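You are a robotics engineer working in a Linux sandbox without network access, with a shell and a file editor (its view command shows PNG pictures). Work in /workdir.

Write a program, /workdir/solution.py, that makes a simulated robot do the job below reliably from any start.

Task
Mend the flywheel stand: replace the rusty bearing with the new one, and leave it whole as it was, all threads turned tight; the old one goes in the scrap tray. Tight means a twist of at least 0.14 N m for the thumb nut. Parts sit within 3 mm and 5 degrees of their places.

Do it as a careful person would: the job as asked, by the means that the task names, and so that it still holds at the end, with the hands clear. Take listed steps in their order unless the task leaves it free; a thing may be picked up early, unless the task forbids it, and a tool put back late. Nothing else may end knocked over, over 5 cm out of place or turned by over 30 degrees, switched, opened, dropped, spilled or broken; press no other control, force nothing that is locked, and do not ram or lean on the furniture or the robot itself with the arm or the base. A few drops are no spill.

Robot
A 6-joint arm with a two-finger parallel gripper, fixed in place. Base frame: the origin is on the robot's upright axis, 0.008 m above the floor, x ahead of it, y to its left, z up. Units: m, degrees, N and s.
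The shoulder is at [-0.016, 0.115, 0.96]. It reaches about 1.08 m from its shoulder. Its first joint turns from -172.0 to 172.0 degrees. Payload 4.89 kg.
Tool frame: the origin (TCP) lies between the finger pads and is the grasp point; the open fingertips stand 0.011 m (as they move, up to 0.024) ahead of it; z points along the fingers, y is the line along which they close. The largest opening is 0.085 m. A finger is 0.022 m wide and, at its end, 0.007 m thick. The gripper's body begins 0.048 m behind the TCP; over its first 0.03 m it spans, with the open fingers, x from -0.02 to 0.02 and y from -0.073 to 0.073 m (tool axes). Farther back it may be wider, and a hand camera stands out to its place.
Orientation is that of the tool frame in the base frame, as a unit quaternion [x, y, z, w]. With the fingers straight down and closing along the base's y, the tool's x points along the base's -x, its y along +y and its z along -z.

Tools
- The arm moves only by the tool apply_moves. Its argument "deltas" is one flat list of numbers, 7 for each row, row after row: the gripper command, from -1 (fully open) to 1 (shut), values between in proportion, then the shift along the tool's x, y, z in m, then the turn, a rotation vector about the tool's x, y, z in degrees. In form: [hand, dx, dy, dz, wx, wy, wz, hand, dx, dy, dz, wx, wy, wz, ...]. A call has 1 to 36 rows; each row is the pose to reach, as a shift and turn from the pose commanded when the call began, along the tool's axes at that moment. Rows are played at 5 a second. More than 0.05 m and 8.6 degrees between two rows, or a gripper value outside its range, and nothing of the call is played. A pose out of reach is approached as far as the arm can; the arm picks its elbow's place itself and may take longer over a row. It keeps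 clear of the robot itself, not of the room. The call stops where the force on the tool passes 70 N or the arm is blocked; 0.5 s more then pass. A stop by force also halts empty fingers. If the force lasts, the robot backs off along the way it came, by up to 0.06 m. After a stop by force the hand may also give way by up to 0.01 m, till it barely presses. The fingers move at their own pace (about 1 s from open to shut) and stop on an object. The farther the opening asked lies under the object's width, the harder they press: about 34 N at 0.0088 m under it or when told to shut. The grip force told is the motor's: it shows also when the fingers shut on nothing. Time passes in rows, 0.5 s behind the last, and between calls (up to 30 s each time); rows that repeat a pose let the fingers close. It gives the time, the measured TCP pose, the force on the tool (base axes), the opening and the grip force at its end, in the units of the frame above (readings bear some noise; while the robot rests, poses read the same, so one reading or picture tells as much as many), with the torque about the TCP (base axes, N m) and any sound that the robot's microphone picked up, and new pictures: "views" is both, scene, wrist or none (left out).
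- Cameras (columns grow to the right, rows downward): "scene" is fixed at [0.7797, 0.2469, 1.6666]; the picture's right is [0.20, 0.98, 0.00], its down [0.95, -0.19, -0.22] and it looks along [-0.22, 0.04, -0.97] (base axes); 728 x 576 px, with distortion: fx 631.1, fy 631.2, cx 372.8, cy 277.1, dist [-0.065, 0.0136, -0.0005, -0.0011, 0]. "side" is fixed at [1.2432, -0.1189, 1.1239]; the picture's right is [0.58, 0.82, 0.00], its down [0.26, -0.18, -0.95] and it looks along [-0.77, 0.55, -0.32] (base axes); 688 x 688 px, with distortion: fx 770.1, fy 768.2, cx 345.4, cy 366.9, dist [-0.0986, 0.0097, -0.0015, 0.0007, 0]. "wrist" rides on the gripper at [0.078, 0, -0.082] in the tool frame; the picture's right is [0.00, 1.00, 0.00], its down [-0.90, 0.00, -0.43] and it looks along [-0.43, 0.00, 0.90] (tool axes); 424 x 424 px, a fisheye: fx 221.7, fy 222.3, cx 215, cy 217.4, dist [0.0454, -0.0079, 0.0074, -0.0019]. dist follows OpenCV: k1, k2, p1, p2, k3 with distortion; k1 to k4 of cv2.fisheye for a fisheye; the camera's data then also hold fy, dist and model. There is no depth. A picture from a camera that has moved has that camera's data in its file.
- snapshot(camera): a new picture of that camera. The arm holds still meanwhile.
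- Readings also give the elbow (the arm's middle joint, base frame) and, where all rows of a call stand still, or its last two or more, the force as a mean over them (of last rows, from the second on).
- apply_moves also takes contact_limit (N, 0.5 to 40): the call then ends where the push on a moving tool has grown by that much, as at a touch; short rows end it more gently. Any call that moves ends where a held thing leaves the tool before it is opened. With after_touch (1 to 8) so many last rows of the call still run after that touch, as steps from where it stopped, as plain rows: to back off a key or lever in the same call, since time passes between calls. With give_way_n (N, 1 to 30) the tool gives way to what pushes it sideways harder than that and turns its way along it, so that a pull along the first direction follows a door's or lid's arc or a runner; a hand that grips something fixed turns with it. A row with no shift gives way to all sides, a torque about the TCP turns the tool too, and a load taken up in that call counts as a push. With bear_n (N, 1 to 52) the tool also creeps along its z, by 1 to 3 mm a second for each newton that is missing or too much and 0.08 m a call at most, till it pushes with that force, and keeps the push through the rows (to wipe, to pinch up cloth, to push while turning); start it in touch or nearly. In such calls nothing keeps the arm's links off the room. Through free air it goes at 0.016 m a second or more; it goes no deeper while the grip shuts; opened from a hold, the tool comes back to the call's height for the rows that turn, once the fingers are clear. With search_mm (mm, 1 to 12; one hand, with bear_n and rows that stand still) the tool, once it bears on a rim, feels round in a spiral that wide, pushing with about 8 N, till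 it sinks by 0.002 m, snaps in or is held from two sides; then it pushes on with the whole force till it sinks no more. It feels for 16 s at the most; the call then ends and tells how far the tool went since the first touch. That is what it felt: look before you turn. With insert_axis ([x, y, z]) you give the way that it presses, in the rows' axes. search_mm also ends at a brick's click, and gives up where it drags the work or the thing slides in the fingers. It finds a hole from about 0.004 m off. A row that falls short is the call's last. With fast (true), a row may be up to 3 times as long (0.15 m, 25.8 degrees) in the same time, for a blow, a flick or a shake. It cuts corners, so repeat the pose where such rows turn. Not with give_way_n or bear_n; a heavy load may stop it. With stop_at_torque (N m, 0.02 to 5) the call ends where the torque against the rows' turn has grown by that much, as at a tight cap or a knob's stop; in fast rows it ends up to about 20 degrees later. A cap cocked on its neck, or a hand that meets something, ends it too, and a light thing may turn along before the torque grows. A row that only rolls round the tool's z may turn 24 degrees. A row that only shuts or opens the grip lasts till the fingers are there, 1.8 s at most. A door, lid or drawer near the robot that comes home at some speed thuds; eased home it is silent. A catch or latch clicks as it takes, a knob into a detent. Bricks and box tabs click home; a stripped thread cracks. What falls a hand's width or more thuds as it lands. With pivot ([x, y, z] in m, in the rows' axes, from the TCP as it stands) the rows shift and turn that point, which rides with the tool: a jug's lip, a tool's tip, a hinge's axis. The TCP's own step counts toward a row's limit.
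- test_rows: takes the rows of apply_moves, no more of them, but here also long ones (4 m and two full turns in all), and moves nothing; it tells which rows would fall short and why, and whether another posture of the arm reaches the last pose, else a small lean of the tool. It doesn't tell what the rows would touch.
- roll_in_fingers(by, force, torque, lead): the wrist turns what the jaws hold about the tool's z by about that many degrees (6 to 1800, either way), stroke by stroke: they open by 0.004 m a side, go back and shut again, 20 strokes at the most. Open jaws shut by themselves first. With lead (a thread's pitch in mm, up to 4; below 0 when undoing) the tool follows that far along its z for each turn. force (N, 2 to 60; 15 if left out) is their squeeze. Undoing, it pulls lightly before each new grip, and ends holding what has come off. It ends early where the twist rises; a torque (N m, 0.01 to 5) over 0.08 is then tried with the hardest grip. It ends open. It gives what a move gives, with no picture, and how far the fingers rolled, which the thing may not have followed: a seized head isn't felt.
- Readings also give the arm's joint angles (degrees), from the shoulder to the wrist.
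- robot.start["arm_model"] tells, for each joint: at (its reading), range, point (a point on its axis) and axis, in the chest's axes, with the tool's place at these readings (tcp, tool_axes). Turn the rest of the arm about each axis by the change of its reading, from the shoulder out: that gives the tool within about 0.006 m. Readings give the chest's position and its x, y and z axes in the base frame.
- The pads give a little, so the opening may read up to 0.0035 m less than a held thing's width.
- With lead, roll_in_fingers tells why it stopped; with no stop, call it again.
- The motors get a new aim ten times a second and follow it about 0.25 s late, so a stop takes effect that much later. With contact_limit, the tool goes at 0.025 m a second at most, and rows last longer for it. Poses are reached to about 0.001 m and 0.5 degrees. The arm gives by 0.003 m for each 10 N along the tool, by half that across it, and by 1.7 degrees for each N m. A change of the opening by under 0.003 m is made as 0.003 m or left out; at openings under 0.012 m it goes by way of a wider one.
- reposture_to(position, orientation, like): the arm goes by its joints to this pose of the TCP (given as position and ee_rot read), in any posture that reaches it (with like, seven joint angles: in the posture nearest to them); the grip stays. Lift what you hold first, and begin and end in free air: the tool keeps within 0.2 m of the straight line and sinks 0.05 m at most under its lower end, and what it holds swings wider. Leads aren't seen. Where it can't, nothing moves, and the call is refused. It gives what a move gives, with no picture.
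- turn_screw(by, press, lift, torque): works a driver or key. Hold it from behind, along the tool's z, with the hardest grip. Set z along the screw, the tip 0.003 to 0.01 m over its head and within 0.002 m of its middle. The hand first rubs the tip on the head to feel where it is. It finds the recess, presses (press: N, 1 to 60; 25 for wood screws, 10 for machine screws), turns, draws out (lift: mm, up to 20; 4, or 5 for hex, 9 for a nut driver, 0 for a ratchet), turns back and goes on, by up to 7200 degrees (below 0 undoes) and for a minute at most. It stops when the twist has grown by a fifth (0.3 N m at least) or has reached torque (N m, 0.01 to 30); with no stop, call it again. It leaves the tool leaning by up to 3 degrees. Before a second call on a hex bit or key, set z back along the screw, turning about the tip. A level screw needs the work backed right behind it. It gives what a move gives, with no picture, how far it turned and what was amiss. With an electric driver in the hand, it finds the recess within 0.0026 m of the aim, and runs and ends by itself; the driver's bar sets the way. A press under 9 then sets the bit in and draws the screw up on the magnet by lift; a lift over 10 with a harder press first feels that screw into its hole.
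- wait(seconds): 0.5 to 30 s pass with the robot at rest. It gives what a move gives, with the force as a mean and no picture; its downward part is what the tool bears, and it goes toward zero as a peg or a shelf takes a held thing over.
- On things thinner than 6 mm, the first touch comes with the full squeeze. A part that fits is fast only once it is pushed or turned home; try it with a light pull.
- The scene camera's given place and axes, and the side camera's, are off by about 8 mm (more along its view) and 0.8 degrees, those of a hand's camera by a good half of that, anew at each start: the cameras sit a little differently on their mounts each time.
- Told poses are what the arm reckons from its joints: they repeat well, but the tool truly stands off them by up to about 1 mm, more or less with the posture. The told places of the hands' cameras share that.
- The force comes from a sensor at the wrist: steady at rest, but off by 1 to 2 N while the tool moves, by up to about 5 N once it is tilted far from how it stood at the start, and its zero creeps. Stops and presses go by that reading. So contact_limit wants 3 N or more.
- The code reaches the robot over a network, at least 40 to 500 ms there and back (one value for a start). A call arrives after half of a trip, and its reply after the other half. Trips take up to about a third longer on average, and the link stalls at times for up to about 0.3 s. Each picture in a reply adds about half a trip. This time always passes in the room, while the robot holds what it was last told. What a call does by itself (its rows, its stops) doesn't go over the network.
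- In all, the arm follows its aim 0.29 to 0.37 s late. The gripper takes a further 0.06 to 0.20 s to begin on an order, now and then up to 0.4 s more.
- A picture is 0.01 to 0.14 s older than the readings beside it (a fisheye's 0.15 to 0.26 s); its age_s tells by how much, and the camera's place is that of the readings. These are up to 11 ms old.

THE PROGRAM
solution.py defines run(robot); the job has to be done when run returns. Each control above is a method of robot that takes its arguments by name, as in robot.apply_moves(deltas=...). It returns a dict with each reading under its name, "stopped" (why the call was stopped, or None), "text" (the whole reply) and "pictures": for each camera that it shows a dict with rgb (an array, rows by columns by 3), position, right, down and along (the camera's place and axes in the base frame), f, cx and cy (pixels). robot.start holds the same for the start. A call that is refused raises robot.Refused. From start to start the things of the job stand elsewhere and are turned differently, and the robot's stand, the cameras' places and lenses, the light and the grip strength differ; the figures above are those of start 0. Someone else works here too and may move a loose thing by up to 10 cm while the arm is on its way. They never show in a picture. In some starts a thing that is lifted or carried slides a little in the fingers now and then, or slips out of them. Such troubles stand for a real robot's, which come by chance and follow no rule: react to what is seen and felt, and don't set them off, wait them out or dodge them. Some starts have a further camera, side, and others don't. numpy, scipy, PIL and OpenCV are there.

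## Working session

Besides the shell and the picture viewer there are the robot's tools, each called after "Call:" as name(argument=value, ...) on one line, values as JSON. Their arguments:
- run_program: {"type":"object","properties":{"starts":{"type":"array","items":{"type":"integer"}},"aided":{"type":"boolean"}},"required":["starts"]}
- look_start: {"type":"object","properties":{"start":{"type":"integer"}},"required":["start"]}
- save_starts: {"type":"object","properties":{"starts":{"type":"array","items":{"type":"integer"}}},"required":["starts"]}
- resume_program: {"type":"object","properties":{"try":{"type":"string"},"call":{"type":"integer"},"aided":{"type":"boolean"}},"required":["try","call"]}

Start 0 reads:
clock: 0.0
position: [0.435, 0.4085, 1.083]
ee_rot: [0.0, 1.0, 0.0, -0.001]
force: [0.0, 0.0, 0.0]
torque: [0.0, 0.0, 0.0]
gripper_width: 0.0852
grasp_force: 0.1
joint angles: [33.5, 6.8, 0.0, 91.5, 98.2, 90.0, 33.5]
elbow: [0.0981, 0.034, 1.3822]
chest position: [-0.0, 0.0, 0.96]
chest axes: [[1.0, -0.0003, 0.0], [0.0003, 1.0, 0.0], [0.0, 0.0, 1.0]]
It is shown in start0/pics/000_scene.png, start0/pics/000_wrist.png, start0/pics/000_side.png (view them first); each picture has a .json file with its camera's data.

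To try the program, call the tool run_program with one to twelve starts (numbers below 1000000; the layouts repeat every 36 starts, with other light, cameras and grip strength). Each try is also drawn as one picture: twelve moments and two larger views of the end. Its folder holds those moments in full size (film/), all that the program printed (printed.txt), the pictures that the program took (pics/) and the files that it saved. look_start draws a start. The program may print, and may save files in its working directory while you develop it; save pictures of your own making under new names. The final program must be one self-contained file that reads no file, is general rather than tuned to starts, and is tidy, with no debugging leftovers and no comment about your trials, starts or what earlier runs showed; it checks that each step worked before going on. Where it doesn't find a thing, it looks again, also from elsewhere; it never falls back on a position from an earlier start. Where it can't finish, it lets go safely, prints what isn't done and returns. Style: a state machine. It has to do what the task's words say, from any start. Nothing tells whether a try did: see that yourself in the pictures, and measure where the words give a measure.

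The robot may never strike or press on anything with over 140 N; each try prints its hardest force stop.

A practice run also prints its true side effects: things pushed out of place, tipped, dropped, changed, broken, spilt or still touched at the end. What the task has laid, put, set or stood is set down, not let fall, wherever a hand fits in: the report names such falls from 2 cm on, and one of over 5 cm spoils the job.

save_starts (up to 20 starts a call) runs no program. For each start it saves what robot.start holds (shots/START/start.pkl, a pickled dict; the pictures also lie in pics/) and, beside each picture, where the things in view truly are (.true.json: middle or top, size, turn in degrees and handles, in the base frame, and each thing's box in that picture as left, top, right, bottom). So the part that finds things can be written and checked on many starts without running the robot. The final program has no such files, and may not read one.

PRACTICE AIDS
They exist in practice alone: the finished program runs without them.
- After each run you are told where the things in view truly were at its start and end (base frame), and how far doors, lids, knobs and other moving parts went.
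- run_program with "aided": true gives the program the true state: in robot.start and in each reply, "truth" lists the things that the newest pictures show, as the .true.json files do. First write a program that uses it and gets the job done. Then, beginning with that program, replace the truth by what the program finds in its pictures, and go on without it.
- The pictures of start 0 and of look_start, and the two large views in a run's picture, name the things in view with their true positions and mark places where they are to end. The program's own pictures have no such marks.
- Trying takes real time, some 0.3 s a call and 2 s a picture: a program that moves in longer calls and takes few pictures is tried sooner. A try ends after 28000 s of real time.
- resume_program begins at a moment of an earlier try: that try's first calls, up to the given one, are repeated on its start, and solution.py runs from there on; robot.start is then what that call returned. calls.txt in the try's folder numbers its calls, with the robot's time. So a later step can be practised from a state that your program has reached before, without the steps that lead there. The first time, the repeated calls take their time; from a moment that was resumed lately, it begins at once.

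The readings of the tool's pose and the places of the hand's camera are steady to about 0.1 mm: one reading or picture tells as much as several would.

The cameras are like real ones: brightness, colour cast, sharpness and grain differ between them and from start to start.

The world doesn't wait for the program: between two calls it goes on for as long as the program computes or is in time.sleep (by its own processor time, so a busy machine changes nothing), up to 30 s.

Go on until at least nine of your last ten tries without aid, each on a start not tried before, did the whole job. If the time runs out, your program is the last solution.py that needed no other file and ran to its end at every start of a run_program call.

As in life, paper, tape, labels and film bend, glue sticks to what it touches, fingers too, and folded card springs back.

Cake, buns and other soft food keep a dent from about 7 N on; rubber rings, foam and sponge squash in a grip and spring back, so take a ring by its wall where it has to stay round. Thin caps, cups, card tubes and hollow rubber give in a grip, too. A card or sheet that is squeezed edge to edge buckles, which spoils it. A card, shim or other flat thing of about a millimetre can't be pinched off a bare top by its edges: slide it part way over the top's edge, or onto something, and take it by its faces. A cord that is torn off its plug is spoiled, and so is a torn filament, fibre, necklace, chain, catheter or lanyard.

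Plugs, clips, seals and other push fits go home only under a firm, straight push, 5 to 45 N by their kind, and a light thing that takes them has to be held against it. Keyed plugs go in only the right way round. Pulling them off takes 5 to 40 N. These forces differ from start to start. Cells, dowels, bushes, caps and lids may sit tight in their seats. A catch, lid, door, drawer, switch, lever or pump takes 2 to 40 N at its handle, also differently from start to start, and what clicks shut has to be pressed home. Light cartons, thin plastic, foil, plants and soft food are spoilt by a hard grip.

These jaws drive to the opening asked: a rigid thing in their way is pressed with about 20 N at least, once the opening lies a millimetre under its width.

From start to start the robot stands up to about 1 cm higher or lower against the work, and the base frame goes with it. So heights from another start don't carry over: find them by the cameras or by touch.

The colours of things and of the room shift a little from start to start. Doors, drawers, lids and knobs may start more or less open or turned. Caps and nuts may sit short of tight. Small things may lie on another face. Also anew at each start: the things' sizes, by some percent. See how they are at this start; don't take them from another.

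```bash
cd /workdir; ls -laR . | head -50; nproc; free -g; python3 -c "import cv2, scipy, numpy; print(cv2.__version__, scipy.__version__, numpy.__version__)"
```

```text
.:
total 16
drwxr-xr-x  4 agent agent 4096 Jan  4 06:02 .
drwxr-xr-x 22 root  root  4096 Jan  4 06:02 ..
drwxr-xr-x  2 agent agent 4096 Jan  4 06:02 pics
drwxr-xr-x  3 agent agent 4096 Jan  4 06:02 start0

./pics:
total 8
drwxr-xr-x 2 agent agent 4096 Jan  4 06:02 .
drwxr-xr-x 4 agent agent 4096 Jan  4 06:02 ..

./start0:
total 12
drwxr-xr-x 3 agent agent 4096 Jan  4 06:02 .
drwxr-xr-x 4 agent agent 4096 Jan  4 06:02 ..
drwxr-xr-x 2 agent agent 4096 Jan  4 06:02 pics

./start0/pics:
total 1484
drwxr-xr-x 2 agent agent   4096 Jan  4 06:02 .
drwxr-xr-x 3 agent agent   4096 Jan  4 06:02 ..
-rw-r--r-- 1 agent agent    275 Jan  1  1970 000_scene.json
-rw-r--r-- 1 agent agent 555019 Jan  1  1970 000_scene.png
-rw-r--r-- 1 agent agent    275 Jan  1  1970 000_side.json
-rw-r--r-- 1 agent agent 678634 Jan  1  1970 000_side.png
-rw-r--r-- 1 agent agent    274 Jan  1  1970 000_wrist.json
-rw-r--r-- 1 agent agent 260576 Jan  1  1970 000_wrist.png
2
               total        used        free      shared  buff/cache   available
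Mem:               3           0           3           0           0           3
Swap:              0           0           0
4.12.0 1.16.1 2.3.5
```

View /workdir/start0/pics/000_scene.png

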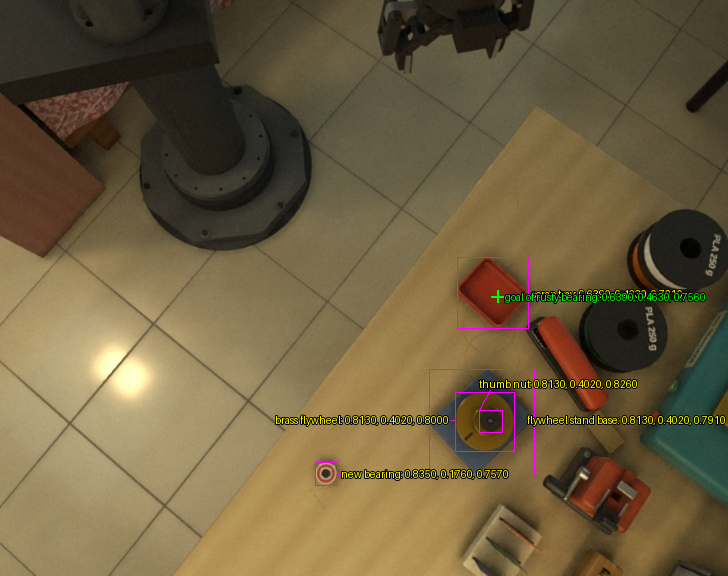

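View /workdir/start0/pics/000_wrist.png

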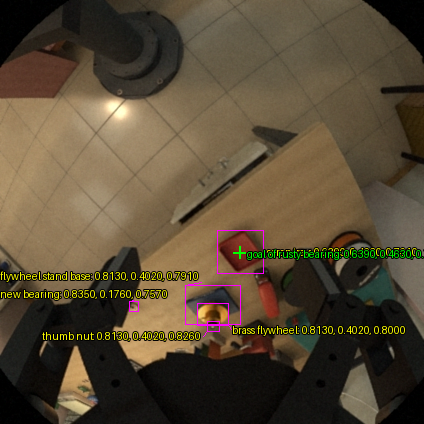

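View /workdir/start0/pics/000_side.png

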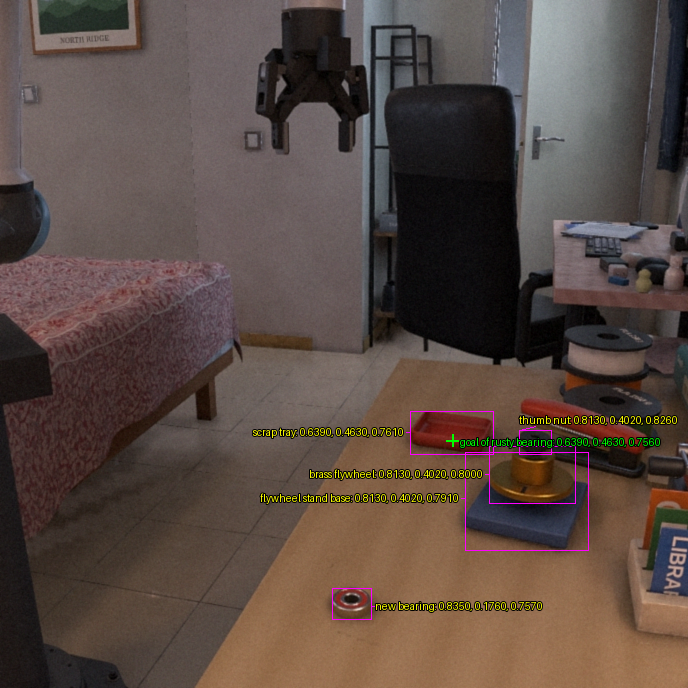

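Call:
save_starts(starts=[0,1,2,3,4,5,6,7,8,9,10,11,12,13,14,15,16,17,18,19])

```text
shots/0: start.pkl, pics/000_scene.true.json, pics/000_wrist.true.json, pics/000_side.true.json
shots/1: start.pkl, pics/000_scene.true.json, pics/000_wrist.true.json, pics/000_side.true.json
shots/2: start.pkl, pics/000_scene.true.json, pics/000_wrist.true.json, pics/000_side.true.json
shots/3: start.pkl, pics/000_scene.true.json, pics/000_wrist.true.json, pics/000_side.true.json
shots/4: start.pkl, pics/000_scene.true.json, pics/000_wrist.true.json, pics/000_side.true.json
shots/5: start.pkl, pics/000_scene.true.json, pics/000_wrist.true.json, pics/000_side.true.json
shots/6: start.pkl, pics/000_scene.true.json, pics/000_wrist.true.json, pics/000_side.true.json
shots/7: start.pkl, pics/000_scene.true.json, pics/000_wrist.true.json, pics/000_side.true.json
shots/8: start.pkl, pics/000_scene.true.json, pics/000_wrist.true.json, pics/000_side.true.json
shots/9: start.pkl, pics/000_scene.true.json, pics/000_wrist.true.json, pics/000_side.true.json
shots/10: start.pkl, pics/000_scene.true.json, pics/000_wrist.true.json, pics/000_side.true.json
shots/11: start.pkl, pics/000_scene.true.json, pics/000_wrist.true.json, pics/000_side.true.json
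shots/12: start.pkl, pics/000_scene.true.json, pics/000_wrist.true.json, pics/000_side.true.json
shots/13: start.pkl, pics/000_scene.true.json, pics/000_wrist.true.json, pics/000_side.true.json
shots/14: start.pkl, pics/000_scene.true.json, pics/000_wrist.true.json, pics/000_side.true.json
shots/15: start.pkl, pics/000_scene.true.json, pics/000_wrist.true.json, pics/000_side.true.json
shots/16: start.pkl, pics/000_scene.true.json, pics/000_wrist.true.json, pics/000_side.true.json
shots/17: start.pkl, pics/000_scene.true.json, pics/000_wrist.true.json, pics/000_side.true.json
shots/18: start.pkl, pics/000_scene.true.json, pics/000_wrist.true.json, pics/000_side.true.json
shots/19: start.pkl, pics/000_scene.true.json, pics/000_wrist.true.json, pics/000_side.true.json
```

```bash
cd /workdir; cat start0/pics/*.json; ls -R shots | head -40; pip list 2>/dev/null
```

```text
{"position": [0.7797, 0.2469, 1.6666], "right": [0.1983, 0.9801, 0.0], "down": [0.955, -0.1932, -0.2249], "along": [-0.2204, 0.0446, -0.9744], "f": 631.1, "cx": 372.8, "cy": 277.1, "fy": 631.2, "dist": [-0.065, 0.0136, -0.0005, -0.0011, 0], "model": "radial", "age_s": 0.126}{"position": [1.2432, -0.1189, 1.1239], "right": [0.5776, 0.8163, 0.0], "down": [0.2579, -0.1825, -0.9488], "along": [-0.7745, 0.548, -0.3159], "f": 770.1, "cx": 345.4, "cy": 366.9, "fy": 768.2, "dist": [-0.0986, 0.0097, -0.0015, 0.0007, 0], "model": "radial", "age_s": 0.12}{"position": [0.3582, 0.4093, 1.1667], "right": [0.0018, 1.0, -0.0008], "down": [0.9034, -0.0013, 0.4287], "along": [0.4287, -0.0016, -0.9034], "f": 221.7, "cx": 215.0, "cy": 217.4, "fy": 222.3, "dist": [0.0454, -0.0079, 0.0074, -0.0019], "model": "fisheye", "age_s": 0.228}shots:
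0
1
10
11
12
13
14
15
16
17
18
19
2
3
4
5
6
7
8
9

shots/0:
pics
start.pkl

shots/0/pics:
000_scene.json
000_scene.png
000_scene.true.json
000_side.json
000_side.png
000_side.true.json
000_wrist.json
000_wrist.png
000_wrist.true.json

shots/1:
pics
start.pkl
```

```bash
cd /workdir; cat shots/0/pics/000_scene.true.json; echo; cat shots/0/pics/000_side.true.json; echo; python3 -c "
import pickle
d=pickle.load(open('shots/0/start.pkl','rb'))
for k,v in d.items():
    if k=='pictures':
        for c,p in v.items(): print(c,{a:(b if a!='rgb' else b.shape) for a,b in p.items()})
    else: print(k,v)
"; python3 -m pip list 2>/dev/null; python3 --version; which gcc g++ cc
```

```text
{"time_s": 0.0, "things": [{"name": "flywheel stand base", "centre": [0.813, 0.402, 0.791], "size": [0.113, 0.094, 0.078], "yaw": -61.0, "tilt": 0, "foot_top_z": [0.752, 0.83], "box": [429, 369, 534, 475]}, {"name": "new bearing", "centre": [0.835, 0.176, 0.757], "size": [0.03, 0.03, 0.009], "yaw": 51.0, "tilt": 0, "foot_top_z": [0.752, 0.762], "box": [315, 462, 337, 485]}, {"name": "brass flywheel", "centre": [0.813, 0.402, 0.8], "size": [0.079, 0.079, 0.032], "yaw": -61.0, "tilt": 0, "foot_top_z": [0.784, 0.816], "box": [455, 392, 514, 451]}, {"name": "thumb nut", "centre": [0.813, 0.402, 0.826], "size": [0.028, 0.028, 0.015], "yaw": 62.0, "tilt": 0, "foot_top_z": [0.819, 0.834], "box": [479, 410, 502, 432]}, {"name": "scrap", "top": [0.639, 0.463, 0.756], "size": [0.065, 0.079], "yaw": -56.0}, {"name": "scrap tray", "centre": [0.639, 0.463, 0.761], "size": [0.071, 0.085, 0.018], "yaw": -56.0, "tilt": 0, "foot_top_z": [0.752, 0.771], "box": [457, 257, 528, 328]}]}
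{"time_s": 0.0, "things": [{"name": "flywheel stand base", "centre": [0.813, 0.402, 0.791], "size": [0.113, 0.094, 0.078], "yaw": -61.0, "tilt": 0, "foot_top_z": [0.752, 0.83], "box": [465, 452, 588, 550]}, {"name": "new bearing", "centre": [0.835, 0.176, 0.757], "size": [0.03, 0.03, 0.009], "yaw": 51.0, "tilt": 0, "foot_top_z": [0.752, 0.762], "box": [332, 588, 371, 619]}, {"name": "brass flywheel", "centre": [0.813, 0.402, 0.8], "size": [0.079, 0.079, 0.032], "yaw": -61.0, "tilt": 0, "foot_top_z": [0.784, 0.816], "box": [489, 446, 575, 503]}, {"name": "thumb nut", "centre": [0.813, 0.402, 0.826], "size": [0.028, 0.028, 0.015], "yaw": 62.0, "tilt": 0, "foot_top_z": [0.819, 0.834], "box": [519, 430, 551, 454]}, {"name": "scrap", "top": [0.639, 0.463, 0.756], "size": [0.065, 0.079], "yaw": -56.0}, {"name": "scrap tray", "centre": [0.639, 0.463, 0.761], "size": [0.071, 0.085, 0.018], "yaw": -56.0, "tilt": 0, "foot_top_z": [0.752, 0.771], "box": [410, 411, 493, 454]}]}
stopped None
text clock: 0.0
position: [0.435, 0.4085, 1.083]
ee_rot: [0.0, 1.0, 0.0, -0.001]
force: [0.0, 0.0, 0.0]
torque: [0.0, 0.0, 0.0]
gripper_width: 0.0852
grasp_force: 0.1
joint angles: [33.5, 6.8, 0.0, 91.5, 98.2, 90.0, 33.5]
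elbow: [0.0981, 0.034, 1.3822]
chest position: [-0.0, 0.0, 0.96]
chest axes: [[1.0, -0.0003, 0.0], [0.0003, 1.0, 0.0], [0.0, 0.0, 1.0]]
clock 0.0
position [0.435, 0.4085, 1.083]
ee_rot [0.0, 1.0, 0.0, -0.001]
force [0.0, 0.0, 0.0]
torque [0.0, 0.0, 0.0]
gripper_width 0.0852
grasp_force 0.1
joint angles [33.5, 6.8, 0.0, 91.5, 98.2, 90.0, 33.5]
elbow [0.0981, 0.034, 1.3822]
chest position [-0.0, 0.0, 0.96]
chest axes [[1.0, -0.0003, 0.0], [0.0003, 1.0, 0.0], [0.0, 0.0, 1.0]]
scene {'position': array([0.7797, 0.2469, 1.6666]), 'right': array([0.1983, 0.9801, 0.    ]), 'down': array([ 0.955 , -0.1932, -0.2249]), 'along': array([-0.2204,  0.0446, -0.9744]), 'f': 631.1, 'cx': 372.8, 'cy': 277.1, 'fy': 631.2, 'dist': array([-0.065 ,  0.0136, -0.0005, -0.0011,  0.    ]), 'model': 'radial', 'age_s': 0.126, 'rgb': (576, 728, 3)}
wrist {'position': array([0.3582, 0.4093, 1.1667]), 'right': array([ 1.8e-03,  1.0e+00, -8.0e-04]), 'down': array([ 0.9034, -0.0013,  0.4287]), 'along': array([ 0.4287, -0.0016, -0.9034]), 'f': 221.7, 'cx': 215.0, 'cy': 217.4, 'fy': 222.3, 'dist': array([ 0.0454, -0.0079,  0.0074, -0.0019]), 'model': 'fisheye', 'age_s': 0.228, 'rgb': (424, 424, 3)}
side {'position': array([ 1.2432, -0.1189,  1.1239]), 'right': array([0.5776, 0.8163, 0.    ]), 'down': array([ 0.2579, -0.1825, -0.9488]), 'along': array([-0.7745,  0.548 , -0.3159]), 'f': 770.1, 'cx': 345.4, 'cy': 366.9, 'fy': 768.2, 'dist': array([-0.0986,  0.0097, -0.0015,  0.0007,  0.    ]), 'model': 'radial', 'age_s': 0.12, 'rgb': (688, 688, 3)}
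arm_model {'at': [33.47, 6.84, 0.0, 91.48, 98.25, 89.99, 33.47], 'range': [[-170.0, 170.0], [-95.0, 112.0], [0.0, 0.0], [2.0, 164.0], [-66.0, 273.0], [-170.0, 170.0], [-175.0, 175.0]], 'point': [[0.06, 0.0, 0.0], [-0.0161, 0.1151, 0.0], [-0.0161, 0.1151, 0.0], [0.0983, 0.0337, 0.422], [0.4219, 0.2476, 0.3653], [0.3519, 0.3536, 0.3653], [0.4352, 0.4087, 0.2652]], 'axis': [[0.0, 0.0, 1.0], [-0.5515, 0.8342, 0.0], [0.0, 0.0, 0.0], [-0.5515, 0.8342, 0.0], [0.5515, -0.8342, 0.0], [-0.8342, -0.5515, 0.0011], [-0.001, -0.0005, -1.0]], 'slides': [False, False, False, False, False, False, False], 'tcp': [0.435, 0.4086, 0.1231], 'tool_axes': [[-1.0, 0.0, 0.001], [0.0, 1.0, -0.0005], [-0.001, -0.0005, -1.0]]}
Python 3.13.15which: no gcc in (/usr/local/sbin:/usr/local/bin:/usr/sbin:/usr/bin:/sbin:/bin)
which: no g++ in (/usr/local/sbin:/usr/local/bin:/usr/sbin:/usr/bin:/sbin:/bin)
which: no cc in (/usr/local/sbin:/usr/local/bin:/usr/sbin:/usr/bin:/sbin:/bin)
```

Call:
save_starts(starts=[20,21,22,23,24,25,26,27,28,29,30,31,32,33,34,35,36,37,38,39])

```text
shots/20: start.pkl, pics/000_scene.true.json, pics/000_wrist.true.json, pics/000_side.true.json
shots/21: start.pkl, pics/000_scene.true.json, pics/000_wrist.true.json, pics/000_side.true.json
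shots/22: start.pkl, pics/000_scene.true.json, pics/000_wrist.true.json, pics/000_side.true.json
shots/23: start.pkl, pics/000_scene.true.json, pics/000_wrist.true.json, pics/000_side.true.json
shots/24: start.pkl, pics/000_scene.true.json, pics/000_wrist.true.json, pics/000_side.true.json
shots/25: start.pkl, pics/000_scene.true.json, pics/000_wrist.true.json, pics/000_side.true.json
shots/26: start.pkl, pics/000_scene.true.json, pics/000_wrist.true.json, pics/000_side.true.json
shots/27: start.pkl, pics/000_scene.true.json, pics/000_wrist.true.json, pics/000_side.true.json
shots/28: start.pkl, pics/000_scene.true.json, pics/000_wrist.true.json, pics/000_side.true.json
shots/29: start.pkl, pics/000_scene.true.json, pics/000_wrist.true.json, pics/000_side.true.json
shots/30: start.pkl, pics/000_scene.true.json, pics/000_wrist.true.json, pics/000_side.true.json
shots/31: start.pkl, pics/000_scene.true.json, pics/000_wrist.true.json, pics/000_side.true.json
shots/32: start.pkl, pics/000_scene.true.json, pics/000_wrist.true.json, pics/000_side.true.json
shots/33: start.pkl, pics/000_scene.true.json, pics/000_wrist.true.json, pics/000_side.true.json
shots/34: start.pkl, pics/000_scene.true.json, pics/000_wrist.true.json, pics/000_side.true.json
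shots/35: start.pkl, pics/000_scene.true.json, pics/000_wrist.true.json, pics/000_side.true.json
shots/36: start.pkl, pics/000_scene.true.json, pics/000_wrist.true.json, pics/000_side.true.json
shots/37: start.pkl, pics/000_scene.true.json, pics/000_wrist.true.json, pics/000_side.true.json
shots/38: start.pkl, pics/000_scene.true.json, pics/000_wrist.true.json, pics/000_side.true.json
shots/39: start.pkl, pics/000_scene.true.json, pics/000_wrist.true.json, pics/000_side.true.json
```

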